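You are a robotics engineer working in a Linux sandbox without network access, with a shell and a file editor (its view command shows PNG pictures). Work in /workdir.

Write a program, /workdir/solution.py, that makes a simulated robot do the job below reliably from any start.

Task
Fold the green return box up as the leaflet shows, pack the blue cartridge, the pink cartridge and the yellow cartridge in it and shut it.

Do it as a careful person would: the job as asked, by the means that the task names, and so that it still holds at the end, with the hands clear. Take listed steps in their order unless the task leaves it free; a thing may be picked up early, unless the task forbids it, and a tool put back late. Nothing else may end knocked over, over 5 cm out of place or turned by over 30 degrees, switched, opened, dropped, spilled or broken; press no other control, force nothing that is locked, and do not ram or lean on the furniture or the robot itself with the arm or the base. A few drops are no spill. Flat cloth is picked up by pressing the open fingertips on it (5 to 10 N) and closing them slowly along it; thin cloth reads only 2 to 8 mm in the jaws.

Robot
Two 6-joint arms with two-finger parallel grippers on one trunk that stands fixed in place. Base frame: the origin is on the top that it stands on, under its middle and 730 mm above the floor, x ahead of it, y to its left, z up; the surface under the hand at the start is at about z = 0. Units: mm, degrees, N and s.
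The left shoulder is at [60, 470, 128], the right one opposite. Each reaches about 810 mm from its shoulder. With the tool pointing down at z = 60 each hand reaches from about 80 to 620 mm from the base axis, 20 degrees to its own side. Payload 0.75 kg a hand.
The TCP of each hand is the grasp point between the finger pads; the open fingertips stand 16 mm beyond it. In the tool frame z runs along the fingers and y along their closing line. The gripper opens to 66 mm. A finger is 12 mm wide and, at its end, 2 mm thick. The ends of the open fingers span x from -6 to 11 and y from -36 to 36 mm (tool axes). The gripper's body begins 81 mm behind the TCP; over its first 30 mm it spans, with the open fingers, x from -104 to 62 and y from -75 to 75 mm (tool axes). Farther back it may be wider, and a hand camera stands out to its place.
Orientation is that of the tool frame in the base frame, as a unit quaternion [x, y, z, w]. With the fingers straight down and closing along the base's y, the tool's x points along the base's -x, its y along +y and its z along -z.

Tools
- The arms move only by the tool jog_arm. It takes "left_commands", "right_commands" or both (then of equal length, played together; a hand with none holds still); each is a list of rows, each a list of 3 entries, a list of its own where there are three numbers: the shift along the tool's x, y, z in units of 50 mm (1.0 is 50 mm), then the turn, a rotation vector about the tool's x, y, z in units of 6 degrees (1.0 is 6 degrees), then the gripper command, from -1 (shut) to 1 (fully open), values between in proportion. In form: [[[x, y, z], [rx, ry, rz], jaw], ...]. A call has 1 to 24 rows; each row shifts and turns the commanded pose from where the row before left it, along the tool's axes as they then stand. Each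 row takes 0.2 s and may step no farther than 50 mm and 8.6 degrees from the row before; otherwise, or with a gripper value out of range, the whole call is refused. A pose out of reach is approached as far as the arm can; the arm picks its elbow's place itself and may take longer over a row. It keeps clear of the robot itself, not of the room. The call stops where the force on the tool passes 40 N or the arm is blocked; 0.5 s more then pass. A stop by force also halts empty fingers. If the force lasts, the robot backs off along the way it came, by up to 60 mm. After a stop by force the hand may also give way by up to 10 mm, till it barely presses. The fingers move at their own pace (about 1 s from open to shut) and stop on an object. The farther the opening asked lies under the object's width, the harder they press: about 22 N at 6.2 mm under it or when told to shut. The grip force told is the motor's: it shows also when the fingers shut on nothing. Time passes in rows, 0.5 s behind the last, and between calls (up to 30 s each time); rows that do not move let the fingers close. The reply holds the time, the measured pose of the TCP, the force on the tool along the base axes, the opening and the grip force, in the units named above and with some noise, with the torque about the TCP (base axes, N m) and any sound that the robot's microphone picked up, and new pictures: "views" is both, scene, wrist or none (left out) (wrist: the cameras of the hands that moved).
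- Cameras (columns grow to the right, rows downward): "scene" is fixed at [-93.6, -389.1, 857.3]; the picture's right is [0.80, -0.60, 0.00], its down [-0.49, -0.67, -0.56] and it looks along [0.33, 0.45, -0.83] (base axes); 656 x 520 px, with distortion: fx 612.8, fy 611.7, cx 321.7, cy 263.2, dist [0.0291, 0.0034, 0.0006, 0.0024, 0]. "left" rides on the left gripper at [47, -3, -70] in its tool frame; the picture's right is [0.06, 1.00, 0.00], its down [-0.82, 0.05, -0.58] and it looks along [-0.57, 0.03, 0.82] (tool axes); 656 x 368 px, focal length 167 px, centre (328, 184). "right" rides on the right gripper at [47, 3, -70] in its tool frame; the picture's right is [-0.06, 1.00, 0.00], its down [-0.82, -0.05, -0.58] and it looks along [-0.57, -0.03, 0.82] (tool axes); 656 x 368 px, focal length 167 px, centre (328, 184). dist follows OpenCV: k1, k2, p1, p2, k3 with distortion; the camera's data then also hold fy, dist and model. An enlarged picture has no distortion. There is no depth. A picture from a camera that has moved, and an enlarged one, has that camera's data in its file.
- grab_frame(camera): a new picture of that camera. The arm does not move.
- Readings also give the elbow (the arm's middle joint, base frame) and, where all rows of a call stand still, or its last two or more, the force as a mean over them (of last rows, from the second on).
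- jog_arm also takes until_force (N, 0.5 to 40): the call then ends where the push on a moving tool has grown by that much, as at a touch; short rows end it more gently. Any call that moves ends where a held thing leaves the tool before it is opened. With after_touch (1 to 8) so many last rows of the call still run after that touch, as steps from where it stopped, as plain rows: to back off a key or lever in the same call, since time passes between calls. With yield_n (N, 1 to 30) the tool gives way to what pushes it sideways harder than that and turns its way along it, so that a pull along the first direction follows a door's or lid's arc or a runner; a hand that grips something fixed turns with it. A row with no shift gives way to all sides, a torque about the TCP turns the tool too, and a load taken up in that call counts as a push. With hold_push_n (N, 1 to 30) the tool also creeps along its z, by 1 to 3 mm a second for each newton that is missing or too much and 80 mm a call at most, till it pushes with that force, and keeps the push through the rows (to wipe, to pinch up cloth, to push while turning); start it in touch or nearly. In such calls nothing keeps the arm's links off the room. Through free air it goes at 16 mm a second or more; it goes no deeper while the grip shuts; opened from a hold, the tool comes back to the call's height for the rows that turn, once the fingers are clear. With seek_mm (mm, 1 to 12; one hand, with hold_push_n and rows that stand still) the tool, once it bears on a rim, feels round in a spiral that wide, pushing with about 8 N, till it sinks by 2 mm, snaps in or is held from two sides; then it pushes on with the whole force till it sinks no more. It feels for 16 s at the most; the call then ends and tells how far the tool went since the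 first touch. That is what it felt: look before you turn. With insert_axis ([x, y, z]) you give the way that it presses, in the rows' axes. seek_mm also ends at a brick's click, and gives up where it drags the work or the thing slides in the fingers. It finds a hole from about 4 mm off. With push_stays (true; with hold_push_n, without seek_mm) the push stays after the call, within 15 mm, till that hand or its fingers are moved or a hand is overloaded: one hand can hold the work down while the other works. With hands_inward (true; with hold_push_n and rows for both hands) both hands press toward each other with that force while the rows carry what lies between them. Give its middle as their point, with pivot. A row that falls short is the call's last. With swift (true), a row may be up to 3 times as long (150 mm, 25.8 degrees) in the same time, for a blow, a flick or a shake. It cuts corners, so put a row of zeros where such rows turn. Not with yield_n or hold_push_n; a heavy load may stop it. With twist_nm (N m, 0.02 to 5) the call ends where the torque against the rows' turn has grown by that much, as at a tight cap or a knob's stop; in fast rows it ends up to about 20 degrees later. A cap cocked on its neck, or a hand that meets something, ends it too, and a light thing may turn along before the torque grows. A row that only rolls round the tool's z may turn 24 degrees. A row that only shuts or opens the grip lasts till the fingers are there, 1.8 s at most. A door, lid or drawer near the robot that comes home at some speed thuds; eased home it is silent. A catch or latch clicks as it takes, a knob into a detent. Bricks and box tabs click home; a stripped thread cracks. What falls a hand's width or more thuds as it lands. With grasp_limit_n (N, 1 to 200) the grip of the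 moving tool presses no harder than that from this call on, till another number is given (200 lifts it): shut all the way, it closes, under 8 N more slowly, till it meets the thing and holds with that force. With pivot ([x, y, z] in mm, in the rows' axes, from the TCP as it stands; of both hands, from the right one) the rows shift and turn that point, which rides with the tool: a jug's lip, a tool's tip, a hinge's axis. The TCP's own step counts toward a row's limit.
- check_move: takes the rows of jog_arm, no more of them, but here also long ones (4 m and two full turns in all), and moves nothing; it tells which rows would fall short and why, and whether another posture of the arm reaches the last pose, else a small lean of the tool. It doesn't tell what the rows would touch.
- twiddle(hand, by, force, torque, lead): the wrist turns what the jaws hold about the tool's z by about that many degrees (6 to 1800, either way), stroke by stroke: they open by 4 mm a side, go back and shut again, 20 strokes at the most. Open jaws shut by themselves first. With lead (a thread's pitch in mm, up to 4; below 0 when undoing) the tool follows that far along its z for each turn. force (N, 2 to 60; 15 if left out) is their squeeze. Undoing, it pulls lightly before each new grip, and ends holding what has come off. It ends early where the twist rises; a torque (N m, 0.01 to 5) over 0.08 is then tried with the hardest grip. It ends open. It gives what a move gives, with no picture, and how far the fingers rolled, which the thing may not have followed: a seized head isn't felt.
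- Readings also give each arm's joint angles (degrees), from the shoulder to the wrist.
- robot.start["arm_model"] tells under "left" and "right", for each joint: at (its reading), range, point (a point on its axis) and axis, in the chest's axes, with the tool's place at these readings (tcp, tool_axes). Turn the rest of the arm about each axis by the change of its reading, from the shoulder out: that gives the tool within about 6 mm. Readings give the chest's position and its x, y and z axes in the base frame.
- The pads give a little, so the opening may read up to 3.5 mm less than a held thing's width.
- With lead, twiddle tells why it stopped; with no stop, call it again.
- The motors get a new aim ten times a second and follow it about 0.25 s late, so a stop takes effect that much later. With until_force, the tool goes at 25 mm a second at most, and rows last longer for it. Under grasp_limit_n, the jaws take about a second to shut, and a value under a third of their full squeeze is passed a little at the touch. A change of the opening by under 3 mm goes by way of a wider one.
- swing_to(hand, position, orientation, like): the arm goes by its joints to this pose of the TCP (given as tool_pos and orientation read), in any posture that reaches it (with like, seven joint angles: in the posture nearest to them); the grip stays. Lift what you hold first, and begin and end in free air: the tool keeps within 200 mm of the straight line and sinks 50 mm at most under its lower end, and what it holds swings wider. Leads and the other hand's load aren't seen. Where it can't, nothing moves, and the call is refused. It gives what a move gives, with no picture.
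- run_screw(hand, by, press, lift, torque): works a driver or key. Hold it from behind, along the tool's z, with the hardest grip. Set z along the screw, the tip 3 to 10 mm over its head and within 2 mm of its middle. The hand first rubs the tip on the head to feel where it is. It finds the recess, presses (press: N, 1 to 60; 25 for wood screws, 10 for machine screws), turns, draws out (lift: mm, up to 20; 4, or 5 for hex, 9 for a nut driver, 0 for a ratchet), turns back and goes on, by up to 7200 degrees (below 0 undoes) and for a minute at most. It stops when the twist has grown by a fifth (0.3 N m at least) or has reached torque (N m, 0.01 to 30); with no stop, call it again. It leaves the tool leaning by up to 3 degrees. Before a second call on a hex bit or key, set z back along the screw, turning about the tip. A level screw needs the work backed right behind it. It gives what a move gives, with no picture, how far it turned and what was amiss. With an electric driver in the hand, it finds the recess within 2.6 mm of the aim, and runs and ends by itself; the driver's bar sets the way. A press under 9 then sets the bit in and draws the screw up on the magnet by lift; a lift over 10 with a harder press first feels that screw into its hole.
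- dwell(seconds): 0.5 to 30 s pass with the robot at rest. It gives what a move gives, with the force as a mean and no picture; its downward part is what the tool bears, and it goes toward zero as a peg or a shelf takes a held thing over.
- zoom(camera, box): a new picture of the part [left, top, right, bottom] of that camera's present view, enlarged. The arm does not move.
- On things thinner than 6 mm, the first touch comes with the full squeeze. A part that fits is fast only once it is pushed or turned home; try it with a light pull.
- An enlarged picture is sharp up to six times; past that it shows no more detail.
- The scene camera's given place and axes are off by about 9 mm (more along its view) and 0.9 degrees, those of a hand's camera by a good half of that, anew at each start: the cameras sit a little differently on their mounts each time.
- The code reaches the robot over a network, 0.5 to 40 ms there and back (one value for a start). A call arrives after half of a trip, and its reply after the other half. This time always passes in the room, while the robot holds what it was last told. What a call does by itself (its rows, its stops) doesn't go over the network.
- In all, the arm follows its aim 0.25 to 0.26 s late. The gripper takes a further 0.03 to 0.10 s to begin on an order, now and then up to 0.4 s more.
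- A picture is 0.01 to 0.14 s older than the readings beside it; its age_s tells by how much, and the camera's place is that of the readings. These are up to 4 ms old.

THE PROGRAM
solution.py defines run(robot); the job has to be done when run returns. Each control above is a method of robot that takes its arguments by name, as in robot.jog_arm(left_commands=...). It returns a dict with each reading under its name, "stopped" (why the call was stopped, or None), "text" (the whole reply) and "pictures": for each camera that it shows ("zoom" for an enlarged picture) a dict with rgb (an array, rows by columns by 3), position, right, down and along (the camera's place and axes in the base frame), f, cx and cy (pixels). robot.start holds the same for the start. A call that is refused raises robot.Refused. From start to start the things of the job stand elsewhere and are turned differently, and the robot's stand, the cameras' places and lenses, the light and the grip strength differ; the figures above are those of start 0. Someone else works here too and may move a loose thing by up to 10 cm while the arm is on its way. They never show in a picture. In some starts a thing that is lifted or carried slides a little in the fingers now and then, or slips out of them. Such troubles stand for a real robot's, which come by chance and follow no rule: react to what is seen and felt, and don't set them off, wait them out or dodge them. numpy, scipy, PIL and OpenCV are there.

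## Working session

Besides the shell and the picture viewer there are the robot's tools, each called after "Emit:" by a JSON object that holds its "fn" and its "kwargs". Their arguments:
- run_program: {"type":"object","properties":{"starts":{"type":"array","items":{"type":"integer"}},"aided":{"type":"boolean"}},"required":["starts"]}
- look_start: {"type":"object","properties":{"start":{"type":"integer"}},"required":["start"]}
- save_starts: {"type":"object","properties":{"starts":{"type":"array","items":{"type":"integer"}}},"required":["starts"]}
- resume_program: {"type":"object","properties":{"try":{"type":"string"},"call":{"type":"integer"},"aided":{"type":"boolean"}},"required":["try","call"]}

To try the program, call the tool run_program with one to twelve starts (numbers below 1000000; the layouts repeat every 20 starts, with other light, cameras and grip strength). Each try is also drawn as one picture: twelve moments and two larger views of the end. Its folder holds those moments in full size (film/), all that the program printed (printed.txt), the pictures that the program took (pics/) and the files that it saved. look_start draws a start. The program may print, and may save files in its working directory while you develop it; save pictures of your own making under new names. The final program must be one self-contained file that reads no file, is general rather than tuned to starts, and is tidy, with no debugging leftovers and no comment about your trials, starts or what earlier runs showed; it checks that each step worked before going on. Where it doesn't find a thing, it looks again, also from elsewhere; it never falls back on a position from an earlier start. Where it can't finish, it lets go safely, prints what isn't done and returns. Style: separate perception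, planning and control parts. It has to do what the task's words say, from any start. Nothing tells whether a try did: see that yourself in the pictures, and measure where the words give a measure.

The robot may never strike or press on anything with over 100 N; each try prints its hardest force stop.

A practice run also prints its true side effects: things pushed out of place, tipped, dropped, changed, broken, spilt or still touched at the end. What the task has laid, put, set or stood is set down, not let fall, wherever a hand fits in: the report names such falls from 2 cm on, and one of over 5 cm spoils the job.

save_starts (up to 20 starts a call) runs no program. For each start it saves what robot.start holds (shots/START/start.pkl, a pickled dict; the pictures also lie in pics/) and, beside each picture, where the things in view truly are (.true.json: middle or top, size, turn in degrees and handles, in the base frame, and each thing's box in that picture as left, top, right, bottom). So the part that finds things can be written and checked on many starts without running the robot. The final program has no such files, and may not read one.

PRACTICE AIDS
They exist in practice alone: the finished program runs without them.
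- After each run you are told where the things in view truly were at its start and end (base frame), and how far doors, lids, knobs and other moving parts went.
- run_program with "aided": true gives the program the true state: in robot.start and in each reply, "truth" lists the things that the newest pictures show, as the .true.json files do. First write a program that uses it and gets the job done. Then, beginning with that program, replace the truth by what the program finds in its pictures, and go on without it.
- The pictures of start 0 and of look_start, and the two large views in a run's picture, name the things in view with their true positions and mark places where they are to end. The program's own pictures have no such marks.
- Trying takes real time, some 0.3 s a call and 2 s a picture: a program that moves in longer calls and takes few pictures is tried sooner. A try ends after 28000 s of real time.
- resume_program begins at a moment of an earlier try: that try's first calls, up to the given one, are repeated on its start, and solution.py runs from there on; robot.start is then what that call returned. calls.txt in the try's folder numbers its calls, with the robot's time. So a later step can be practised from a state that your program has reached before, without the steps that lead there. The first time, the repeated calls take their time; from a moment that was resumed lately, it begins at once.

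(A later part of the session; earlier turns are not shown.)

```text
start 5: the program ran to its end; ended at 1406 s after 916 calls; force stops 0; side effects: none; picture: runs/071_start5/film.png
truly, at the start (base frame, mm): green return box middle [170.0, 244.0, 2.0], turned -27.0 degrees; blue cartridge middle [109.0, -15.0, 8.0], turned 76.0 degrees; green return box inside top [171.0, 245.0, 3.0], turned -27.0 degrees; pink cartridge middle [340.0, 45.0, 8.0], turned -50.0 degrees; yellow cartridge middle [393.0, -133.0, 8.0], turned 39.0 degrees; green return box right front ear middle [229.0, 116.0, 2.0], turned to -0.0 degrees (shut 90.0, open 0.0); green return box right lid wing middle [338.0, 360.0, 2.0], turned to 0.0 degrees (shut 90.0, open 0.0); green return box lid middle [249.0, 401.0, 2.0], turned to -0.0 degrees (shut 90.0, open 0.0); green return box right side middle [269.0, 194.0, 2.0], turned to -0.0 degrees (shut 90.0, open 0.0); green return box lid flap middle [285.0, 473.0, 2.0], turned to -0.0 degrees (shut 90.0, open 0.0); green return box right back ear middle [308.0, 272.0, 2.0], turned to 0.0 degrees (shut 90.0, open 0.0); green return box back wall middle [211.0, 325.0, 2.0], turned to -0.0 degrees (shut 90.0, open 0.0); green return box inner wall middle [100.0, 105.0, 2.0], turned to -0.0 degrees (shut 90.0, open 0.0); green return box wall top middle [115.0, 134.0, 2.0], turned to -0.0 degrees (shut 90.0, open 0.0); green return box front wall middle [129.0, 162.0, 2.0], turned to -0.0 degrees (shut 90.0, open 0.0); green return box left lid wing middle [163.0, 448.0, 2.0], turned to 0.0 degrees (shut 90.0, open 0.0)
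truly, at the end (base frame, mm): green return box middle [207.0, -71.0, 2.0], turned -4.0 degrees; green return box inside top [207.0, -69.0, 3.0], turned -4.0 degrees; green return box wall top middle [203.0, -129.0, 59.0], turned to 93.9 degrees (shut 90.0, open 0.0); green return box front wall middle [203.0, -132.0, 31.0], turned to 89.5 degrees (shut 90.0, open 0.0); green return box inner wall middle [204.0, -125.0, 30.0], turned to 85.3 degrees (shut 90.0, open 0.0); green return box lid flap middle [204.0, -121.0, 30.0], turned to 85.2 degrees (shut 90.0, open 0.0); green return box left front ear middle [151.0, -126.0, 31.0], turned to 89.6 degrees (shut 90.0, open 0.0); guide post middle [269.0, 739.0, 43.0], turned 90.0 degrees; guide post middle [221.0, 739.0, 43.0], turned 90.0 degrees; green return box lid middle [208.0, -64.0, 57.0], turned to 94.6 degrees (shut 90.0, open 0.0); green return box right side middle [289.0, -76.0, 31.0], turned to 89.8 degrees (shut 90.0, open 0.0); green return box right lid wing middle [283.0, -70.0, 36.0], turned to 92.9 degrees (shut 90.0, open 0.0); leaflet middle [617.0, 240.0, 133.0], turned -90.0 degrees; green return box left lid wing middle [132.0, -61.0, 36.0], turned to 93.1 degrees (shut 90.0, open 0.0); green return box left side middle [126.0, -66.0, 31.0], turned to 89.8 degrees (shut 90.0, open 0.0)
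truly, parts that move: green return box right front ear turns from 90 (shut) to 0 (open) degrees: -0 at the start, -56 to 149 on the way, 89.6 at the end; green return box right lid wing turns from 90 (shut) to 0 (open) degrees: 0 at the start, 0 to 157.3 on the way, 92.9 at the end; green return box lid turns from 90 (shut) to 0 (open) degrees: -0 at the start, -0.2 to 95.3 on the way, 94.6 at the end; green return box right side turns from 90 (shut) to 0 (open) degrees: -0 at the start, -0 to 154.4 on the way, 89.8 at the end; green return box lid flap turns from 90 (shut) to 0 (open) degrees: -0 at the start, -0 to 119.2 on the way, 85.2 at the end; green return box right back ear turns from 90 (shut) to 0 (open) degrees: 0 at the start, -56 to 160.3 on the way, 89.7 at the end; green return box back wall turns from 90 (shut) to 0 (open) degrees: -0 at the start, -0.7 to 90.5 on the way, 88 at the end; green return box inner wall turns from 90 (shut) to 0 (open) degrees: -0 at the start, -0 to 109.5 on the way, 85.3 at the end
done

start 7: the program ran to its end; ended at 1377 s after 903 calls; force stops 0; side effects: none; picture: runs/071_start7/film.png
truly, at the start (base frame, mm): green return box middle [170.0, 201.0, 2.0], turned 1.0 degrees; blue cartridge middle [228.0, -38.0, 8.0], turned -15.0 degrees; green return box inside top [170.0, 203.0, 3.0], turned 1.0 degrees; pink cartridge middle [249.0, -237.0, 8.0], turned -133.0 degrees; yellow cartridge middle [379.0, -103.0, 8.0], turned -108.0 degrees; green return box right front ear middle [282.0, 116.0, 2.0], turned to -0.0 degrees (shut 90.0, open 0.0); green return box right side middle [281.0, 203.0, 2.0], turned to -0.0 degrees (shut 90.0, open 0.0); green return box inner wall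 middle [173.0, 46.0, 2.0], turned to -0.0 degrees (shut 90.0, open 0.0); green return box wall top middle [173.0, 78.0, 2.0], turned to -0.0 degrees (shut 90.0, open 0.0); green return box right back ear middle [279.0, 291.0, 2.0], turned to 0.0 degrees (shut 90.0, open 0.0); green return box front wall middle [172.0, 110.0, 2.0], turned to -0.0 degrees (shut 90.0, open 0.0); green return box back wall middle [168.0, 292.0, 2.0], turned to -0.0 degrees (shut 90.0, open 0.0); leaflet middle [568.0, 192.0, 133.0], turned -91.0 degrees; green return box right lid wing middle [264.0, 382.0, 2.0], turned to 0.0 degrees (shut 90.0, open 0.0); green return box lid middle [166.0, 377.0, 2.0], turned to -0.0 degrees (shut 90.0, open 0.0); green return box left side middle [59.0, 199.0, 2.0], turned to -0.0 degrees (shut 90.0, open 0.0)
truly, at the end (base frame, mm): green return box middle [211.0, -41.0, 2.0], turned 2.0 degrees; green return box inside top [211.0, -39.0, 3.0], turned 2.0 degrees; guide post middle [219.0, 641.0, 43.0], turned 90.0 degrees; guide post middle [171.0, 641.0, 43.0], turned 90.0 degrees; guide post middle [219.0, 689.0, 43.0], turned 90.0 degrees; guide post middle [171.0, 689.0, 43.0], turned 90.0 degrees; wing nut middle [340.0, 665.0, 12.0], turned -90.0 degrees; green return box wall top middle [213.0, -99.0, 59.0], turned to 93.8 degrees (shut 90.0, open 0.0); bale marker middle [400.0, 665.0, 9.0], turned -90.0 degrees; green return box front wall middle [213.0, -102.0, 31.0], turned to 89.5 degrees (shut 90.0, open 0.0); green return box inner wall middle [213.0, -95.0, 30.0], turned to 85.5 degrees (shut 90.0, open 0.0); green return box lid flap middle [213.0, -91.0, 29.0], turned to 84.7 degrees (shut 90.0, open 0.0); green return box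 left front ear middle [161.0, -101.0, 31.0], turned to 89.6 degrees (shut 90.0, open 0.0); leaflet middle [568.0, 192.0, 133.0], turned -91.0 degrees; green return box lid middle [210.0, -34.0, 56.0], turned to 95.0 degrees (shut 90.0, open 0.0); green return box right side middle [292.0, -37.0, 31.0], turned to 89.8 degrees (shut 90.0, open 0.0)
truly, parts that move: green return box right front ear turns from 90 (shut) to 0 (open) degrees: -0 at the start, -31.6 to 146.3 on the way, 89.6 at the end; green return box right side turns from 90 (shut) to 0 (open) degrees: -0 at the start, -0 to 147.9 on the way, 89.8 at the end; green return box inner wall turns from 90 (shut) to 0 (open) degrees: -0 at the start, -0 to 109.4 on the way, 85.5 at the end; green return box wall top turns from 90 (shut) to 0 (open) degrees: -0 at the start, -0.5 to 97 on the way, 93.8 at the end; green return box right back ear turns from 90 (shut) to 0 (open) degrees: 0 at the start, -31.6 to 159.7 on the way, 89.8 at the end; green return box front wall turns from 90 (shut) to 0 (open) degrees: -0 at the start, -0.2 to 90.5 on the way, 89.5 at the end; green return box back wall turns from 90 (shut) to 0 (open) degrees: -0 at the start, -0.7 to 90.5 on the way, 88 at the end; green return box right lid wing turns from 90 (shut) to 0 (open) degrees: 0 at the start, 0 to 159.1 on the way, 91.2 at the end
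done

start 8: the program ran to its end; ended at 390 s after 225 calls; force stops 0; side effects: none; picture: runs/071_start8/film.png
truly, at the start (base frame, mm): green return box middle [297.0, 162.0, 2.0], turned -6.0 degrees; blue cartridge middle [301.0, -99.0, 8.0], turned -115.0 degrees; green return box inside top [297.0, 164.0, 3.0], turned -6.0 degrees; pink cartridge middle [100.0, -127.0, 8.0], turned 77.0 degrees; yellow cartridge middle [481.0, -157.0, 8.0], turned -130.0 degrees; green return box back wall middle [306.0, 253.0, 2.0], turned to -0.0 degrees (shut 90.0, open 0.0); green return box right back ear middle [416.0, 238.0, 2.0], turned to 0.0 degrees (shut 90.0, open 0.0); green return box inner wall middle [281.0, 8.0, 2.0], turned to -0.0 degrees (shut 90.0, open 0.0); green return box right side middle [407.0, 151.0, 2.0], turned to -0.0 degrees (shut 90.0, open 0.0); leaflet middle [572.0, 243.0, 133.0], turned -77.0 degrees; green return box wall top middle [284.0, 40.0, 2.0], turned to -0.0 degrees (shut 90.0, open 0.0); green return box lid middle [315.0, 338.0, 2.0], turned to -0.0 degrees (shut 90.0, open 0.0); green return box right lid wing middle [413.0, 330.0, 2.0], turned to 0.0 degrees (shut 90.0, open 0.0); green return box right front ear middle [398.0, 64.0, 2.0], turned to -0.0 degrees (shut 90.0, open 0.0); green return box front wall middle [287.0, 72.0, 2.0], turned to -0.0 degrees (shut 90.0, open 0.0); green return box left back ear middle [196.0, 261.0, 2.0], turned to 0.0 degrees (shut 90.0, open 0.0)
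truly, at the end (base frame, mm): green return box middle [221.0, 54.0, 2.0], turned -3.0 degrees; blue cartridge middle [413.0, -104.0, 8.0], turned -178.0 degrees; green return box inside top [221.0, 55.0, 3.0], turned -3.0 degrees; pink cartridge middle [100.0, -127.0, 8.0], turned 77.0 degrees; yellow cartridge middle [481.0, -157.0, 8.0], turned -130.0 degrees; guide post middle [269.0, 641.0, 43.0], turned 90.0 degrees; guide post middle [221.0, 641.0, 43.0], turned 90.0 degrees; green return box right lid wing middle [330.0, 227.0, 2.0], turned to 0.3 degrees (shut 90.0, open 0.0); guide post middle [269.0, 689.0, 43.0], turned 90.0 degrees; guide post middle [221.0, 689.0, 43.0], turned 90.0 degrees; wing nut middle [335.0, 665.0, 12.0], turned -90.0 degrees; green return box back wall middle [227.0, 144.0, 2.0], turned to 0.1 degrees (shut 90.0, open 0.0); green return box right back ear middle [335.0, 135.0, 11.0], turned to 0.4 degrees (shut 90.0, open 0.0); wing nut middle [390.0, 665.0, 12.0], turned -90.0 degrees; leaflet middle [572.0, 243.0, 133.0], turned -77.0 degrees; green return box left back ear middle [116.0, 148.0, 2.0], turned to 0.2 degrees (shut 90.0, open 0.0)
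truly, parts that move: green return box back wall turns from 90 (shut) to 0 (open) degrees: -0 at the start, -0 to 0.2 on the way, 0.1 at the end; green return box right back ear turns from 90 (shut) to 0 (open) degrees: 0 at the start, 0 to 0.4 on the way, 0.4 at the end; green return box inner wall turns from 90 (shut) to 0 (open) degrees: -0 at the start, -0 to 0.1 on the way, 0 at the end; green return box right side turns from 90 (shut) to 0 (open) degrees: -0 at the start, -0 to 42 on the way, 19 at the end; green return box wall top turns from 90 (shut) to 0 (open) degrees: -0 at the start, -0.1 to -0 on the way, -0.1 at the end; green return box lid turns from 90 (shut) to 0 (open) degrees: -0 at the start, -0.2 to -0 on the way, -0.1 at the end; green return box right lid wing turns from 90 (shut) to 0 (open) degrees: 0 at the start, 0 to 0.3 on the way, 0.3 at the end; green return box right front ear turns from 90 (shut) to 0 (open) degrees: -0 at the start, -0 to 0.1 on the way, 0.1 at the end
Stopped fold the side walls up the box does not show as expected

start 9: the program ran to its end; ended at 1388 s after 906 calls; force stops 0; side effects: none; picture: runs/071_start9/film.png
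truly, at the start (base frame, mm): green return box middle [288.0, 145.0, 2.0], turned -12.0 degrees; blue cartridge middle [138.0, -47.0, 8.0], turned 5.0 degrees; green return box inside top [288.0, 147.0, 3.0], turned -12.0 degrees; pink cartridge middle [329.0, -310.0, 8.0], turned -168.0 degrees; yellow cartridge middle [185.0, -206.0, 8.0], turned 171.0 degrees; green return box right side middle [396.0, 122.0, 2.0], turned to -0.0 degrees (shut 90.0, open 0.0); green return box right front ear middle [378.0, 37.0, 2.0], turned to -0.0 degrees (shut 90.0, open 0.0); green return box front wall middle [269.0, 57.0, 2.0], turned to -0.0 degrees (shut 90.0, open 0.0); green return box wall top middle [262.0, 25.0, 2.0], turned to -0.0 degrees (shut 90.0, open 0.0); green return box inner wall middle [255.0, -6.0, 2.0], turned to -0.0 degrees (shut 90.0, open 0.0); green return box right back ear middle [414.0, 208.0, 2.0], turned to 0.0 degrees (shut 90.0, open 0.0); green return box back wall middle [307.0, 234.0, 2.0], turned to -0.0 degrees (shut 90.0, open 0.0); leaflet middle [566.0, 114.0, 133.0], turned -102.0 degrees; green return box left side middle [179.0, 168.0, 2.0], turned to -0.0 degrees (shut 90.0, open 0.0); green return box left front ear middle [161.0, 83.0, 2.0], turned to -0.0 degrees (shut 90.0, open 0.0); green return box left back ear middle [198.0, 254.0, 2.0], turned to 0.0 degrees (shut 90.0, open 0.0)
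truly, at the end (base frame, mm): green return box middle [209.0, -72.0, 2.0], turned -6.0 degrees; green return box inside top [209.0, -70.0, 3.0], turned -6.0 degrees; guide post middle [269.0, 541.0, 43.0], turned 90.0 degrees; guide post middle [221.0, 541.0, 43.0], turned 90.0 degrees; guide post middle [269.0, 589.0, 43.0], turned 90.0 degrees; guide post middle [221.0, 589.0, 43.0], turned 90.0 degrees; wing nut middle [335.0, 565.0, 12.0], turned -90.0 degrees; wing nut middle [390.0, 565.0, 12.0], turned -90.0 degrees; green return box wall top middle [203.0, -130.0, 59.0], turned to 93.9 degrees (shut 90.0, open 0.0); green return box front wall middle [202.0, -133.0, 31.0], turned to 89.5 degrees (shut 90.0, open 0.0); green return box inner wall middle [203.0, -126.0, 30.0], turned to 85.4 degrees (shut 90.0, open 0.0); green return box lid flap middle [203.0, -121.0, 30.0], turned to 85.0 degrees (shut 90.0, open 0.0); green return box left front ear middle [151.0, -124.0, 31.0], turned to 89.6 degrees (shut 90.0, open 0.0); green return box right side middle [290.0, -80.0, 31.0], turned to 89.8 degrees (shut 90.0, open 0.0); green return box right lid wing middle [284.0, -74.0, 36.0], turned to 94.6 degrees (shut 90.0, open 0.0); green return box lid middle [209.0, -65.0, 57.0], turned to 94.8 degrees (shut 90.0, open 0.0)
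truly, parts that move: green return box right side turns from 90 (shut) to 0 (open) degrees: -0 at the start, -0 to 151.7 on the way, 89.8 at the end; green return box right front ear turns from 90 (shut) to 0 (open) degrees: -0 at the start, -46.9 to 146.7 on the way, 89.6 at the end; green return box front wall turns from 90 (shut) to 0 (open) degrees: -0 at the start, -0.2 to 90.5 on the way, 89.5 at the end; green return box wall top turns from 90 (shut) to 0 (open) degrees: -0 at the start, -0.3 to 96.8 on the way, 93.9 at the end; green return box inner wall turns from 90 (shut) to 0 (open) degrees: -0 at the start, -0 to 109.5 on the way, 85.4 at the end; green return box right back ear turns from 90 (shut) to 0 (open) degrees: 0 at the start, -46.8 to 158.8 on the way, 90.3 at the end; green return box back wall turns from 90 (shut) to 0 (open) degrees: -0 at the start, -0.7 to 90.5 on the way, 88 at the end; green return box left side turns from 90 (shut) to 0 (open) degrees: -0 at the start, -0 to 153.5 on the way, 89.8 at the end
done

start 11: the program ran to its end; ended at 1356 s after 864 calls; force stops 0; side effects: none; picture: runs/071_start11/film.png
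truly, at the start (base frame, mm): green return box middle [260.0, 186.0, 2.0], turned 4.0 degrees; blue cartridge middle [184.0, -15.0, 8.0], turned 140.0 degrees; green return box inside top [260.0, 188.0, 3.0], turned 4.0 degrees; pink cartridge middle [377.0, -103.0, 8.0], turned 21.0 degrees; yellow cartridge middle [377.0, -188.0, 8.0], turned -173.0 degrees; green return box right side middle [371.0, 194.0, 2.0], turned to -0.0 degrees (shut 90.0, open 0.0); green return box right back ear middle [364.0, 281.0, 2.0], turned to 0.0 degrees (shut 90.0, open 0.0); green return box right front ear middle [377.0, 107.0, 2.0], turned to -0.0 degrees (shut 90.0, open 0.0); green return box back wall middle [254.0, 276.0, 2.0], turned to -0.0 degrees (shut 90.0, open 0.0); green return box front wall middle [267.0, 95.0, 2.0], turned to -0.0 degrees (shut 90.0, open 0.0); leaflet middle [582.0, 293.0, 133.0], turned -96.0 degrees; green return box right lid wing middle [345.0, 372.0, 2.0], turned to 0.0 degrees (shut 90.0, open 0.0); green return box wall top middle [269.0, 63.0, 2.0], turned to -0.0 degrees (shut 90.0, open 0.0); green return box inner wall middle [272.0, 31.0, 2.0], turned to -0.0 degrees (shut 90.0, open 0.0); green return box lid middle [247.0, 362.0, 2.0], turned to -0.0 degrees (shut 90.0, open 0.0); green return box left side middle [150.0, 178.0, 2.0], turned to -0.0 degrees (shut 90.0, open 0.0)
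truly, at the end (base frame, mm): green return box middle [233.0, -78.0, 2.0], turned 2.0 degrees; green return box inside top [233.0, -77.0, 3.0], turned 2.0 degrees; green return box wall top middle [235.0, -137.0, 59.0], turned to 92.7 degrees (shut 90.0, open 0.0); green return box front wall middle [235.0, -140.0, 31.0], turned to 89.5 degrees (shut 90.0, open 0.0); guide post middle [269.0, 691.0, 43.0], turned 90.0 degrees; guide post middle [221.0, 691.0, 43.0], turned 90.0 degrees; green return box inner wall middle [234.0, -133.0, 31.0], turned to 86.6 degrees (shut 90.0, open 0.0); green return box lid flap middle [234.0, -128.0, 30.0], turned to 85.4 degrees (shut 90.0, open 0.0); green return box left front ear middle [183.0, -138.0, 31.0], turned to 89.6 degrees (shut 90.0, open 0.0); leaflet middle [582.0, 293.0, 133.0], turned -96.0 degrees; guide post middle [269.0, 739.0, 43.0], turned 90.0 degrees; green return box lid middle [232.0, -71.0, 57.0], turned to 94.4 degrees (shut 90.0, open 0.0); guide post middle [221.0, 739.0, 43.0], turned 90.0 degrees; wing nut middle [335.0, 715.0, 12.0], turned -90.0 degrees; green return box right side middle [314.0, -75.0, 31.0], turned to 89.9 degrees (shut 90.0, open 0.0); green return box right lid wing middle [308.0, -71.0, 36.0], turned to 92.6 degrees (shut 90.0, open 0.0)
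truly, parts that move: green return box right side turns from 90 (shut) to 0 (open) degrees: -0 at the start, -0 to 148.2 on the way, 89.9 at the end; green return box right back ear turns from 90 (shut) to 0 (open) degrees: 0 at the start, -33 to 158.2 on the way, 92.3 at the end; green return box right front ear turns from 90 (shut) to 0 (open) degrees: -0 at the start, -33 to 146.7 on the way, 89.6 at the end; green return box back wall turns from 90 (shut) to 0 (open) degrees: -0 at the start, -0.4 to 90.5 on the way, 88 at the end; green return box front wall turns from 90 (shut) to 0 (open) degrees: -0 at the start, -0.1 to 90.5 on the way, 89.5 at the end; green return box right lid wing turns from 90 (shut) to 0 (open) degrees: 0 at the start, 0 to 158.7 on the way, 92.6 at the end; green return box wall top turns from 90 (shut) to 0 (open) degrees: -0 at the start, -0.5 to 97 on the way, 92.7 at the end; green return box inner wall turns from 90 (shut) to 0 (open) degrees: -0 at the start, -0 to 109.2 on the way, 86.6 at the end
done

start 12: the program ran to its end; ended at 1384 s after 910 calls; force stops 0; side effects: none; picture: runs/071_start12/film.png
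truly, at the start (base frame, mm): green return box middle [221.0, 225.0, 2.0], turned 69.0 degrees; blue cartridge middle [154.0, 15.0, 8.0], turned -103.0 degrees; green return box inside top [220.0, 226.0, 3.0], turned 69.0 degrees; pink cartridge middle [243.0, -45.0, 8.0], turned 45.0 degrees; yellow cartridge middle [302.0, -203.0, 8.0], turned -94.0 degrees; green return box right front ear middle [343.0, 297.0, 2.0], turned to -0.0 degrees (shut 90.0, open 0.0); green return box front wall middle [306.0, 193.0, 2.0], turned to -0.0 degrees (shut 90.0, open 0.0); green return box wall top middle [336.0, 181.0, 2.0], turned to -0.0 degrees (shut 90.0, open 0.0); green return box right side middle [261.0, 329.0, 2.0], turned to -0.0 degrees (shut 90.0, open 0.0); green return box inner wall middle [366.0, 169.0, 2.0], turned to -0.0 degrees (shut 90.0, open 0.0); leaflet middle [513.0, 152.0, 133.0], turned -91.0 degrees; green return box right back ear middle [179.0, 360.0, 2.0], turned to 0.0 degrees (shut 90.0, open 0.0); green return box left front ear middle [263.0, 91.0, 2.0], turned to -0.0 degrees (shut 90.0, open 0.0); green return box back wall middle [136.0, 258.0, 2.0], turned to -0.0 degrees (shut 90.0, open 0.0); green return box left side middle [181.0, 122.0, 2.0], turned to -0.0 degrees (shut 90.0, open 0.0); green return box left back ear middle [100.0, 154.0, 2.0], turned to 0.0 degrees (shut 90.0, open 0.0)
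truly, at the end (base frame, mm): green return box middle [209.0, -32.0, 2.0], turned 4.0 degrees; green return box inside top [209.0, -30.0, 3.0], turned 4.0 degrees; guide post middle [169.0, 641.0, 43.0], turned 90.0 degrees; guide post middle [121.0, 641.0, 43.0], turned 90.0 degrees; wing nut middle [235.0, 665.0, 12.0], turned -90.0 degrees; wing nut middle [290.0, 665.0, 12.0], turned -90.0 degrees; guide post middle [169.0, 689.0, 43.0], turned 90.0 degrees; bale marker middle [350.0, 665.0, 9.0], turned -90.0 degrees; guide post middle [121.0, 689.0, 43.0], turned 90.0 degrees; green return box wall top middle [213.0, -90.0, 59.0], turned to 93.8 degrees (shut 90.0, open 0.0); green return box front wall middle [213.0, -94.0, 31.0], turned to 89.5 degrees (shut 90.0, open 0.0); leaflet middle [515.0, 152.0, 133.0], turned -90.0 degrees; green return box inner wall middle [213.0, -87.0, 30.0], turned to 85.4 degrees (shut 90.0, open 0.0); green return box lid flap middle [213.0, -82.0, 30.0], turned to 85.5 degrees (shut 90.0, open 0.0); green return box left front ear middle [161.0, -94.0, 31.0], turned to 89.6 degrees (shut 90.0, open 0.0); green return box lid middle [209.0, -25.0, 57.0], turned to 94.3 degrees (shut 90.0, open 0.0)
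truly, parts that move: green return box right front ear turns from 90 (shut) to 0 (open) degrees: -0 at the start, -36.2 to 147 on the way, 89.6 at the end; green return box front wall turns from 90 (shut) to 0 (open) degrees: -0 at the start, -0.4 to 90.5 on the way, 89.5 at the end; green return box wall top turns from 90 (shut) to 0 (open) degrees: -0 at the start, -0.3 to 97.2 on the way, 93.8 at the end; green return box right side turns from 90 (shut) to 0 (open) degrees: -0 at the start, -0 to 148.9 on the way, 89.8 at the end; green return box inner wall turns from 90 (shut) to 0 (open) degrees: -0 at the start, -0 to 109.5 on the way, 85.4 at the end; green return box right back ear turns from 90 (shut) to 0 (open) degrees: 0 at the start, -36.2 to 159.1 on the way, 90.1 at the end; green return box left front ear turns from 90 (shut) to 0 (open) degrees: -0 at the start, -35.8 to 147.1 on the way, 89.6 at the end; green return box back wall turns from 90 (shut) to 0 (open) degrees: -0 at the start, -0.5 to 90.5 on the way, 88 at the end
done

start 13: the program ran to its end; ended at 1459 s after 986 calls; force stops 1, the hardest at 40 N; side effects: none; picture: runs/071_start13/film.png
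truly, at the start (base frame, mm): green return box middle [295.0, 174.0, 2.0], turned -7.0 degrees; blue cartridge middle [189.0, -112.0, 8.0], turned 153.0 degrees; green return box inside top [295.0, 176.0, 3.0], turned -7.0 degrees; pink cartridge middle [448.0, -62.0, 8.0], turned 85.0 degrees; yellow cartridge middle [424.0, -152.0, 8.0], turned 16.0 degrees; green return box right side middle [404.0, 160.0, 2.0], turned to -0.0 degrees (shut 90.0, open 0.0); green return box right front ear middle [393.0, 73.0, 2.0], turned to -0.0 degrees (shut 90.0, open 0.0); green return box right back ear middle [415.0, 247.0, 2.0], turned to 0.0 degrees (shut 90.0, open 0.0); green return box front wall middle [283.0, 84.0, 2.0], turned to -0.0 degrees (shut 90.0, open 0.0); green return box back wall middle [306.0, 264.0, 2.0], turned to -0.0 degrees (shut 90.0, open 0.0); green return box wall top middle [279.0, 52.0, 2.0], turned to -0.0 degrees (shut 90.0, open 0.0); green return box inner wall middle [275.0, 20.0, 2.0], turned to -0.0 degrees (shut 90.0, open 0.0); green return box right lid wing middle [414.0, 340.0, 2.0], turned to 0.0 degrees (shut 90.0, open 0.0); green return box lid middle [316.0, 349.0, 2.0], turned to -0.0 degrees (shut 90.0, open 0.0); leaflet middle [598.0, 319.0, 133.0], turned -88.0 degrees; green return box left side middle [185.0, 187.0, 2.0], turned to -0.0 degrees (shut 90.0, open 0.0)
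truly, at the end (base frame, mm): green return box middle [233.0, -101.0, 2.0], turned -3.0 degrees; blue cartridge middle [172.0, -117.0, 11.0], turned 87.0 degrees; green return box inside top [233.0, -99.0, 3.0], turned -3.0 degrees; pink cartridge middle [292.0, -123.0, 11.0], turned 88.0 degrees; yellow cartridge middle [235.0, -94.0, 11.0], turned 87.0 degrees; green return box wall top middle [230.0, -159.0, 59.0], turned to 94.2 degrees (shut 90.0, open 0.0); green return box front wall middle [229.0, -163.0, 31.0], turned to 89.6 degrees (shut 90.0, open 0.0); green return box inner wall middle [230.0, -155.0, 30.0], turned to 85.0 degrees (shut 90.0, open 0.0); guide post middle [269.0, 691.0, 43.0], turned 90.0 degrees; guide post middle [221.0, 691.0, 43.0], turned 90.0 degrees; leaflet middle [598.0, 319.0, 133.0], turned -88.0 degrees; green return box right side middle [313.0, -105.0, 31.0], turned to 91.3 degrees (shut 90.0, open 0.0); guide post middle [269.0, 739.0, 43.0], turned 90.0 degrees; guide post middle [221.0, 739.0, 43.0], turned 90.0 degrees; wing nut middle [335.0, 715.0, 12.0], turned -90.0 degrees; green return box left side middle [152.0, -97.0, 31.0], turned to 91.3 degrees (shut 90.0, open 0.0)
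truly, parts that move: green return box right side turns from 90 (shut) to 0 (open) degrees: -0 at the start, -0 to 148.3 on the way, 91.3 at the end; green return box right front ear turns from 90 (shut) to 0 (open) degrees: -0 at the start, -33.5 to 148.6 on the way, 89.6 at the end; green return box right back ear turns from 90 (shut) to 0 (open) degrees: 0 at the start, -33.4 to 159.4 on the way, 93.8 at the end; green return box front wall turns from 90 (shut) to 0 (open) degrees: -0 at the start, -0.2 to 90.5 on the way, 89.6 at the end; green return box back wall turns from 90 (shut) to 0 (open) degrees: -0 at the start, -0.7 to 64.4 on the way, 30.3 at the end; green return box wall top turns from 90 (shut) to 0 (open) degrees: -0 at the start, -0.9 to 97 on the way, 94.2 at the end; green return box inner wall turns from 90 (shut) to 0 (open) degrees: -0 at the start, -0 to 107.5 on the way, 85 at the end; green return box right lid wing turns from 90 (shut) to 0 (open) degrees: 0 at the start, 0 to 158.3 on the way, 93.8 at the end
Stopped shut the lid the box does not show as expected

start 14: the program ran to its end; ended at 1514 s after 961 calls; force stops 1, the hardest at 42 N; side effects: none; picture: runs/071_start14/film.png
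truly, at the start (base frame, mm): green return box middle [228.0, 49.0, 2.0], turned 32.0 degrees; blue cartridge middle [240.0, -210.0, 8.0], turned 145.0 degrees; green return box inside top [227.0, 51.0, 3.0], turned 32.0 degrees; pink cartridge middle [201.0, -347.0, 8.0], turned 20.0 degrees; yellow cartridge middle [339.0, -371.0, 8.0], turned 88.0 degrees; wing nut middle [390.0, 515.0, 12.0], turned -90.0 degrees; guide post middle [269.0, 491.0, 43.0], turned 90.0 degrees; bale marker middle [450.0, 515.0, 9.0], turned -90.0 degrees; wing nut middle [335.0, 515.0, 12.0], turned -90.0 degrees; guide post middle [269.0, 539.0, 43.0], turned 90.0 degrees; guide post middle [221.0, 491.0, 43.0], turned 90.0 degrees; guide post middle [221.0, 539.0, 43.0], turned 90.0 degrees; green return box right lid wing middle [216.0, 253.0, 2.0], turned to 0.0 degrees (shut 90.0, open 0.0); green return box right back ear middle [275.0, 182.0, 2.0], turned to 0.0 degrees (shut 90.0, open 0.0); leaflet middle [613.0, 800.0, 133.0], turned -90.0 degrees; green return box lid flap middle [92.0, 268.0, 2.0], turned to -0.0 degrees (shut 90.0, open 0.0)
truly, at the end (base frame, mm): green return box middle [215.0, -47.0, 2.0], turned 2.0 degrees; green return box inside top [215.0, -45.0, 3.0], turned 2.0 degrees; guide post middle [269.0, 491.0, 43.0], turned 90.0 degrees; guide post middle [221.0, 491.0, 43.0], turned 90.0 degrees; guide post middle [269.0, 539.0, 43.0], turned 90.0 degrees; guide post middle [221.0, 539.0, 43.0], turned 90.0 degrees; wing nut middle [335.0, 515.0, 12.0], turned -90.0 degrees; wing nut middle [390.0, 515.0, 12.0], turned -90.0 degrees; bale marker middle [450.0, 515.0, 9.0], turned -90.0 degrees; green return box wall top middle [217.0,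 -105.0, 59.0], turned to 92.9 degrees (shut 90.0, open 0.0); green return box front wall middle [217.0, -109.0, 31.0], turned to 89.5 degrees (shut 90.0, open 0.0); green return box inner wall middle [217.0, -101.0, 31.0], turned to 86.4 degrees (shut 90.0, open 0.0); green return box lid flap middle [217.0, -97.0, 29.0], turned to 84.7 degrees (shut 90.0, open 0.0); green return box lid middle [215.0, -40.0, 56.0], turned to 95.1 degrees (shut 90.0, open 0.0); green return box right side middle [296.0, -44.0, 31.0], turned to 89.8 degrees (shut 90.0, open 0.0); green return box right lid wing middle [291.0, -39.0, 36.0], turned to 91.4 degrees (shut 90.0, open 0.0)
truly, parts that move: green return box right lid wing turns from 90 (shut) to 0 (open) degrees: 0 at the start, 0 to 161.1 on the way, 91.4 at the end; green return box right back ear turns from 90 (shut) to 0 (open) degrees: 0 at the start, -55.8 to 159.6 on the way, 89.7 at the end; green return box lid flap turns from 90 (shut) to 0 (open) degrees: -0 at the start, -0 to 120.9 on the way, 84.7 at the end; green return box lid turns from 90 (shut) to 0 (open) degrees: -0 at the start, -0.1 to 95.1 on the way, 95.1 at the end; green return box back wall turns from 90 (shut) to 0 (open) degrees: -0 at the start, -0.6 to 90.5 on the way, 88 at the end; green return box right side turns from 90 (shut) to 0 (open) degrees: -0 at the start, -0 to 154.2 on the way, 89.8 at the end; green return box front wall turns from 90 (shut) to 0 (open) degrees: -0 at the start, -0.2 to 90.5 on the way, 89.5 at the end; green return box left side turns from 90 (shut) to 0 (open) degrees: -0 at the start, -0 to 151 on the way, 89.8 at the end
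done

start 15: the program ran to its end; ended at 1139 s after 723 calls; force stops 4, the hardest at 41 N; side effects: none; picture: runs/071_start15/film.png
truly, at the start (base frame, mm): green return box middle [88.0, 271.0, 2.0], turned 0.0 degrees; blue cartridge middle [124.0, -195.0, 8.0], turned -71.0 degrees; green return box inside top [88.0, 272.0, 3.0], turned 0.0 degrees; pink cartridge middle [228.0, -219.0, 8.0], turned -2.0 degrees; yellow cartridge middle [152.0, -39.0, 8.0], turned 16.0 degrees; leaflet middle [423.0, 99.0, 133.0], turned -98.0 degrees; green return box right side middle [199.0, 270.0, 2.0], turned to -0.0 degrees (shut 90.0, open 0.0); green return box right front ear middle [198.0, 183.0, 2.0], turned to -0.0 degrees (shut 90.0, open 0.0); green return box right back ear middle [199.0, 358.0, 2.0], turned to 0.0 degrees (shut 90.0, open 0.0); green return box right lid wing middle [186.0, 450.0, 2.0], turned to 0.0 degrees (shut 90.0, open 0.0); green return box front wall middle [88.0, 180.0, 2.0], turned to -0.0 degrees (shut 90.0, open 0.0); green return box wall top middle [87.0, 147.0, 2.0], turned to -0.0 degrees (shut 90.0, open 0.0); green return box back wall middle [88.0, 361.0, 2.0], turned to -0.0 degrees (shut 90.0, open 0.0); green return box inner wall middle [87.0, 115.0, 2.0], turned to -0.0 degrees (shut 90.0, open 0.0); green return box lid middle [88.0, 447.0, 2.0], turned to -0.0 degrees (shut 90.0, open 0.0)
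truly, at the end (base frame, mm): green return box middle [196.0, -18.0, 2.0], turned 7.0 degrees; blue cartridge middle [426.0, -315.0, 8.0], turned 180.0 degrees; green return box inside top [196.0, -16.0, 3.0], turned 7.0 degrees; pink cartridge middle [424.0, -386.0, 8.0], turned 0.0 degrees; yellow cartridge middle [419.0, -215.0, 8.0], turned -1.0 degrees; green return box lid flap middle [164.0, 237.0, 2.0], turned to 0.2 degrees (shut 90.0, open 0.0); green return box right lid wing middle [271.0, 172.0, 2.0], turned to 0.3 degrees (shut 90.0, open 0.0); guide post middle [119.0, 641.0, 43.0], turned 90.0 degrees; green return box inner wall middle [215.0, -171.0, 7.0], turned to 10.8 degrees (shut 90.0, open 0.0); bale marker middle [300.0, 665.0, 9.0], turned -90.0 degrees; wing nut middle [240.0, 665.0, 12.0], turned -90.0 degrees; green return box lid middle [174.0, 157.0, 2.0], turned to -0.0 degrees (shut 90.0, open 0.0); guide post middle [71.0, 641.0, 43.0], turned 90.0 degrees; green return box wall top middle [211.0, -140.0, 2.0], turned to -0.2 degrees (shut 90.0, open 0.0); guide post middle [119.0, 689.0, 43.0], turned 90.0 degrees; leaflet middle [423.0, 99.0, 133.0], turned -98.0 degrees
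truly, parts that move: green return box right side turns from 90 (shut) to 0 (open) degrees: -0 at the start, -0 to 151.2 on the way, 87.7 at the end; green return box right front ear turns from 90 (shut) to 0 (open) degrees: -0 at the start, -46.5 to 147.2 on the way, 86.1 at the end; green return box right back ear turns from 90 (shut) to 0 (open) degrees: 0 at the start, -46.4 to 159.9 on the way, 92.8 at the end; green return box right lid wing turns from 90 (shut) to 0 (open) degrees: 0 at the start, 0 to 0.4 on the way, 0.3 at the end; green return box front wall turns from 90 (shut) to 0 (open) degrees: -0 at the start, -0.1 to 0.5 on the way, 0 at the end; green return box wall top turns from 90 (shut) to 0 (open) degrees: -0 at the start, -0.7 to 0.9 on the way, -0.2 at the end; green return box back wall turns from 90 (shut) to 0 (open) degrees: -0 at the start, -0.7 to 1.5 on the way, 0 at the end; green return box inner wall turns from 90 (shut) to 0 (open) degrees: -0 at the start, -0 to 10.8 on the way, 10.8 at the end
Stopped roll the front wall over the ears stopped in row 4 (right hand): the force on the tool passed its limit at 40 N (the readings are from after the stop); the commanded pose is now the measured one
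```

```bash
cd /workdir; for s in 2 3 13; do echo == $s; sed -n '/CK6/,$p' runs/071_start$s/log.txt | grep -a -v cart | cut -c1-190; done
```

```text
== 2
#725 CK6 fold the lid's wings and flap in clock 1159 real 1694 T[229 -27 5] WT88 LF69 RLW94 RBE93 LLW94 LBE92
#729   look2 410/268 d[-5.8 -1.0 0.1] 
#734   look3 593/325 d[-6.6 -1.1 -0.1] 
#749 lifted 2.3 [-0.6  0.6  1.6] T[229 -27 5] WT88 L12 LF55 RLW94 RBE93 LLW94 LBE92
#756   look3 689/218 d[-5.8 -1.4 0.1] BW21/-0 L-1/2 LF65/64
#762   look3 705/385 d[-6.1 -1.6 0.0] BW20/-0
#767   look3 706/348 d[-6.4 -1.5 -0.1] BW20/-0
#776 pushed [-0.2  0.9  2.7] T[232 -33 5] WT92 IW87 L8 LF64 RLW94 RBE93 LLW94 LBE92
#781   look3 498/266 d[-7.0 -1.3 -0.1] WT83/92 BW44/90 L1/1 LF65/64
#783 CK7 raise the back wall clock 1258 real 1857 T[232 -33 5] WT92 IW87 LF64 RLW94 RBE93 LLW94 LBE92
#787   look3 657/319 d[-6.9 -1.6 -0.1] WT82/92
#811   look3 676/333 d[-7.2 -0.5 -0.1] WT81/92
#837   look2 653/261 d[-7.3 -0.2 -0.1] WT81/92
#864   look2 621/257 d[-7.2 -0.2 -0.1] WT81/92
#869   look2 506/230 d[-6.7 -1.4 -0.1] WT78/92
#874   look3 654/339 d[-7.7 -1.5 -0.2] WT78/92
#884 pushed [-0.9  1.   1.6] T[232 -32 5] WT93 IW87 L53 LF64 RLW94 RBE93 LLW94 LBE92
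#887 lowered [-0.3  1.3  2.8] F[[-2 6 1] [3 4 -2]] T[232 -34 5] WT92 IW87 L57 LF64 RLW94 RBE93 LLW94 LBE92
#891   look3 275/450 NOFIT d[-7.6 -3.4 0.1] WT78/92 L59/57 LF65/64
#891 TROUBLE the box does not show as expected look:836<look:1527<tuck:1953<shut:2132<attempt:2013
#904   look2 290/328 d[-6.8 -0.8 1.0] WT78/92 BW91/48 L83/31 LF78/64
#909   look2 349/425 d[-5.9 -4.5 0.3] WT78/92 BW93/48 L83/31 LF78/64
#910 CK9 shut the lid clock 1438 real 2116 T[236 -72 4] WT92 IW87 BW48 L31 LF64 RLW94 RBE93 LLW94 LBE92
== 3
#783 CK6 fold the lid's wings and flap in clock 1168 real 1700 T[202 -22 3] LF66 RLW93 LLW93
#787   look2 558/196 d[2.7 -1.6 0.0] 
#792   look3 708/268 d[2.7 -1.6 0.0] 
#808 lifted 2.3 [-2.4 -0.3 -2.4] T[203 -21 3] L12 LF53 RLW93 LLW93
#815   look3 671/328 d[2.1 -2.3 -0.3] BW19/-0 L2/-0 LF58/59
#821   look3 826/232 d[2.5 -1.9 -0.2] 
#826   look3 818/222 d[2.5 -1.7 -0.2] 
#835 pushed [-0.5 -0.7 -1.5] T[205 -31 2] WT94 IW86 BW17 L18 LF62 RLW93 LLW92
#840   look3 573/214 d[2.9 -0.2 -0.1] WT85/94 BW41/17 L6/9 LF62/62
#842 CK7 raise the back wall clock 1265 real 1851 T[205 -30 2] WT94 IW86 BW17 L9 LF62 RLW93 LLW92
#846   look3 627/206 d[2.5 -2.7 -0.3] WT85/94 BW40/17
#875   look3 610/251 d[2.4 -2.4 -0.3] WT85/94
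#903   look3 626/315 d[2.4 -2.4 -0.3] WT85/94
#931   look3 606/323 d[2.5 -2.2 -0.3] WT85/94
#935   look2 526/195 d[3.0 -0.5 -0.2] WT85/94
#940   look3 668/279 d[2.4 -1.3 -0.2] WT85/94
#950 pushed [-1.   1.2 -3.6] T[205 -30 2] WT94 IW85 L47 LF62 RLW93 LLW92
#953 lowered [-0.3 -0.5 -1.5] F[[-2 5 1] [2 4 -3]] T[205 -31 2] WT94 IW86 L51 LF62 RLW93 LLW92
#957   look3 279/363 d[2.9 -2.2 -0.4] WT85/94 L52/52 LF62/62
#959 swept [-0.6  6.2  8. ] [-0.1 -0.2 -1.2] F[[-1 7 6] [-3 -10 -2]] T[205 -31 2] WT94 IW86 L52 RLW93 LLW92
#960 tuck [59.5 63. ] [-1.6  3.8  4. ] [-0.8  0.  -6.5] F[[-2 9 6] [1 1 -3]] T[206 -36 2] WT94 IW86 L54 LF99 RLW93 LLW92
#961 tuck [66.5 70. ] [-2.8  5.4  5.4] [ -2.6   2.6 -14.7] F[[-2 11 11] [2 -1 -5]] T[208 -43 2] WT94 IW86 L54 LF105 RLW93 LLW92
#964   snap
#965 tuck [73.5 77. ] [-3.5  6.   7.7] [ -3.3   4.  -22.2] F[[-3 14 15] [3 1 0]] T[209 -46 2] WT94 IW86 L55 LF106 RLW93 LLW92
#968   snap
#972 shut [65.8 65.7] T[207 -47 0] WT94 IW86 BW88 L87 LF36 RLW93 LLW92
#982   look2 118/592 NOFIT d[20.6 91.8 -24.0] WT85/94 BW94/89 L53/51 LF86/55
#982 TROUBLE the box does not show as expected look:836<look:1527<inspect:1542<shut:2135<attempt:2013
#989   look2 414/423 d[2.0 9.7 0.4] WT85/94 BW64/51 L40/51 LF54/55
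#992   look2 354/481 d[2.2 6.2 0.5] WT85/94 BW59/51 L44/51
#997   look3 510/435 d[2.2 0.7 0.5] WT85/94
#1008 pushed [ -4.7   7.  -40. ] T[210 -59 1] WT94 IW85 BW66 L56 LF55 RLW92 LLW92
#1011 lowered [-3.2  0.3 -4.7] F[[-1 7 5] [4 4 -3]] T[210 -102 1] WT94 IW85 BW65 L57 LF55 RLW92 RBE98 LBE98
#1015   look3 205/457 NOFIT d[2.6 11.7 -0.3] WT85/94 BW84/65 L51/56 LF59/55 RBE90/98 LBE91/98
#1015 TROUBLE the box does not show as expected look:836<look:1527<tuck:1953<shut:2132<attempt:2013
#1028   look2 221/565 NOFIT d[3.7 20.4 -0.4] WT85/94 BW89/51 L64/51 LF61/55
#1028 TROUBLE the box does not show as expected look:836<look:1527<inspect:1542<attempt:2012
#1036   look2 222/555 NOFIT d[3.4 20.5 -0.4] WT85/94 BW88/51 L63/51 LF61/55
#1036 TROUBLE the box does not show as expected look:836<look:1527<inspect:1542<attempt:2012
#1040 STOPPED shut the lid the box does not show as expected
== 13
#785 CK6 fold the lid's wings and flap in clock 1180 real 1700 T[223 -57 0] LF68 RLW94 RBE92 LLW94
#789   look2 563/232 d[-0.8 1.1 -0.1] 
#795   look3 683/297 d[-1.1 1.2 -0.1] 
#810 lifted 2.1 [-1.5 -2.4 -3.6] T[224 -55 0] WT94 IW86 L10 LF54 RLW94 RBE92 LLW94
#817   look3 615/320 d[-0.5 1.5 -0.3] WT87/94 BW20/-0 L1/2 LF61/61
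#823   look3 794/202 d[-0.7 2.0 -0.0] WT84/94
#828   look3 783/213 d[-0.8 1.9 -0.0] FW81/90 WT82/94
#840 pushed [-1.5 -1.5 -2.6] T[228 -62 -2] WT94 IW85 BW18 L69 LF66 RLW94 RBE92 LLW94
#845   look3 566/227 d[-0.2 3.0 -0.0] FW82/90 WT80/94 BW25/18 L33/35 LF65/66
#847 CK7 raise the back wall clock 1281 real 1862 T[229 -61 -2] WT94 IW85 BW18 L35 LF66 RLW94 RBE94 LLW93
#851   look3 747/186 d[-1.0 2.2 0.1] WT78/94
#877   look3 737/175 d[-1.1 1.9 -0.0] WT75/94
#906   look3 703/247 d[-1.2 1.3 -0.0] WT71/94
#932   look3 678/283 d[-1.2 1.0 -0.0] WT69/94
#936   look2 514/190 d[-1.4 1.3 -0.1] WT67/94
#941   look3 604/242 d[-1.2 2.1 -0.1] WT66/94
#950 pushed [ -4.6   1.1 -10.2] T[230 -68 -3] WT94 IW85 BW22 L76 LF66 RLW129 RBE94 LLW128 LBE93
#953 lowered [-4.4 -0.8 -4.1] F[[-3 7 2] [4 5 -4]] T[230 -68 -3] WT94 IW85 BW59 L87 LF66 RLW133 RBE137 LLW132 LBE93
#957   look3 162/410 NOFIT d[-0.3 5.0 -0.1] WT66/94 BW92/59 L56/87 LF53/66 RLW93/133 RBE94/137 LLW94/132 LBE93/138
#957 TROUBLE the box does not show as expected look:836<look:1527<tuck:1953<shut:2132<attempt:2013
#969   look2 81/1010 NOFIT d[17.6 123.7 -16.9] WT66/94 BW89/30 L65/51 LF75/66
#969 TROUBLE the box does not show as expected look:836<look:1527<inspect:1542<attempt:2012
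#976   look2 65/951 NOFIT d[15.1 122.1 -17.4] WT66/94 BW89/30 L48/51 LF80/66
#976 TROUBLE the box does not show as expected look:836<look:1527<inspect:1542<attempt:2012
#983   look2 97/983 NOFIT d[11.6 115.2 -16.6] WT66/94 BW89/30 L40/51 LF84/66
#983 TROUBLE the box does not show as expected look:836<look:1527<inspect:1542<attempt:2012
#986 STOPPED shut the lid the box does not show as expected
```

```bash
cd /workdir; sed -n '/CK0/,$p' runs/071_start8/log.txt | cut -c1-190; echo; sed -n '/CK3/,$p' runs/071_start15/log.txt | cut -c1-100,170-260; grep -a -h TROUBLE runs/071_start{4,5,7,9,11,12,14}/log.txt | cut -c1-90,150-260
```

```text
#34 CK0 find the things clock 68 real 99 T[297 162 -6] 
#36   cart blue 0.6 [308. -98.] 16.0 d [6.7 1.5] -0.7
#41   cart blue 0.6 [308. -97.] 16.0 d [7.  1.6] -0.4
#55   cart blue 0.7 [ 419. -106.] 16.0 d [ 5.6 -1.7] -0.5
#59   look2 351/262 d[3.0 3.4 -0.3] 
#72   look3 437/421 d[4.5 4.1 -0.3] 
#78 drag [230.  55.] -0.0 [0.8 0.7 0.8] [ 1.6  0.6 -0. ] T[239 69 -2] 
#88   look3 454/350 d[5.4 0.8 -0.5] 
#93   look2 189/65 d[6.6 -0.6 -0.2] 
#99 drag [230.  55.] -2.5 [ 2.8  1.4 -0.1] T[223 54 -4] 
#105   look2 196/54 d[5.9 -0.3 0.0] 
#160 calib True s- l270 l345 l331 l201 l294 l327 l296 l303 l223 r281 r303 r319 r322 r365 r311 r274 r306 s- [0.4 0.3 0.4 0.5 0.5 0.3 0.5 0.4 0.3 0.5 0.4 0.4 0.5 0.4 0.4 0.4 0.2 0.4 0.5 0.3 0.
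#160 CK1 lay the blank ready clock 294 real 410 T[223 54 -4] 
#164   look2 201/82 d[4.8 -2.0 -0.3] 
#174 pry right side 1 table 2.6 card 4.7 angle -1.0 width 57.4 55.0 8.5
#181   look2 179/48 d[5.6 -2.4 -0.9] RS20/19
#185   look2 23/398 NOFIT d[21.1 -6.0 -46.0] 
#185 TROUBLE the box does not show as expected look:836<look:1527<approach:1507<pry:1744<start_crease:1736
#193   look2 267/43 d[6.9 -1.2 -0.6] 
#197   look2 17/427 NOFIT d[21.8 -20.8 -34.2] 
#197 TROUBLE the box does not show as expected look:836<look:1527<approach:1507<pry:1744<start_crease:1736
#205   look2 267/44 d[6.7 -1.4 -0.6] 
#209   look2 18/397 NOFIT d[19.5 -6.0 -46.9] 
#209 TROUBLE the box does not show as expected look:836<look:1527<approach:1507<pry:1744<start_crease:1736
#217   look2 267/44 d[7.0 -1.3 -0.6] 
#221   look2 17/424 NOFIT d[22.3 -21.4 -34.2] 
#221 TROUBLE the box does not show as expected look:836<look:1527<approach:1507<pry:1744<start_crease:1736
#225 STOPPED fold the side walls up the box does not show as expected

#564 CK3 turn the ears in clock 915 real 1313 T[195 -29 7] RBE92 RFE86 LBE92 LFE86
#568   look3 771/117 d[-5.9 1.9 0.1] 
#581 pry inner -1 table -0.0 card 2.6 angle -1.8 width 56.7 47.8 0.1
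#588   look3 686/167 d[-6.1 2.3 0.2] IW11/11
#592   look3 903/171 d[-6.4 2.2 0.1] 
#598   look3 946/219 d[-6.1 2.4 0.2] 
#609   ! stopped in row 2 (right hand): the force on the tool passed its limit at 40 N (the readings []
#609 TROUBLE stopped in row 2 (right hand): the force on the tool passed its limit at 40 N (the read one send:1370<settle:1424<brake:1846<roll_front:2083<attempt:2013
#621   look2 705/182 d[-7.0 1.3 0.3] 
#625   look2 737/125 d[-6.7 1.8 0.2] 
#630   look3 907/179 d[-6.6 1.9 0.2] 
#644   ! stopped in row 4 (right hand): the force on the tool passed its limit at 41 N (the readings []
#644 TROUBLE stopped in row 4 (right hand): the force on the tool passed its limit at 41 N (the read one send:1370<follow:1382<move:1397<go:1472<brake:1847
#656   look2 694/187 d[-6.7 1.1 0.3] 
#660   look3 1026/222 d[-6.6 1.0 0.2] 
#665   look3 907/205 d[-6.5 1.6 0.2] 
#681   ! stopped in row 4 (right hand): the force on the tool passed its limit at 40 N (the readings []
#681 TROUBLE stopped in row 4 (right hand): the force on the tool passed its limit at 40 N (the read one send:1370<follow:1382<move:1397<go:1472<brake:1847
#693   look2 700/160 d[-6.7 1.3 0.3] 
#697   look2 735/137 d[-6.3 1.9 0.1] 
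#702   look3 908/170 d[-6.4 1.9 0.2] 
#714   ! stopped in row 4 (right hand): the force on the tool passed its limit at 40 N (the readings []
#714 TROUBLE stopped in row 4 (right hand): the force on the tool passed its limit at 40 N (the read one send:1370<follow:1382<move:1397<go:1472<brake:1847
#723 STOPPED roll the front wall over the ears stopped in row 4 (right hand): the force on the tool commanded pose is now the measured one
#495 TROUBLE the inner wall has not gone down cup:1896<roll_front:2086<attempt:2013
#629 TROUBLE stopped in row 3 (left hand): the force on the tool passed its limit at 42 N is now the measured one send:1370<follow:1382<move:1397<go:1472<fold:1794
```

```bash
cd /workdir; ls runs/071_start3/pics | tail -32 | grep png | tr '\n' ' '; cat mos.py | head -20; python sv.py v/a.png p runs/071_start8/look0185.pk runs/071_start8/look0181.pk runs/071_start2/look0891.pk runs/071_start2/look0909.pk
```

```text
936_right.png 942_right.png 959_right.png 961_zoom.png 962_left.png 963_right.png 966_right.png 968_right.png 987_right.png 989_zoom.png 990_left.png 991_right.png 994_zoom.png 995_left.png 998_zoom.png 999_left.png import sys,glob
from PIL import Image, ImageDraw
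def mos(fs,out,cols=2,scale=1.0):
    ims=[Image.open(f).convert('RGB') for f in fs]
    ims=[i.resize((int(i.size[0]*scale),int(i.size[1]*scale)),Image.LANCZOS) for i in ims]
    W=max(i.size[0] for i in ims);H=max(i.size[1] for i in ims)
    m=Image.new('RGB',(cols*W,((len(ims)+cols-1)//cols)*H))
    for k,i in enumerate(ims):
        ImageDraw.Draw(i).text((3,3),fs[k].split('/')[-1],fill=(255,255,0))
        m.paste(i,((k%cols)*W,(k//cols)*H))
    m.save(out)
if __name__=='__main__':
    mos(sys.argv[4:],sys.argv[1],int(sys.argv[2]),float(sys.argv[3]))
```

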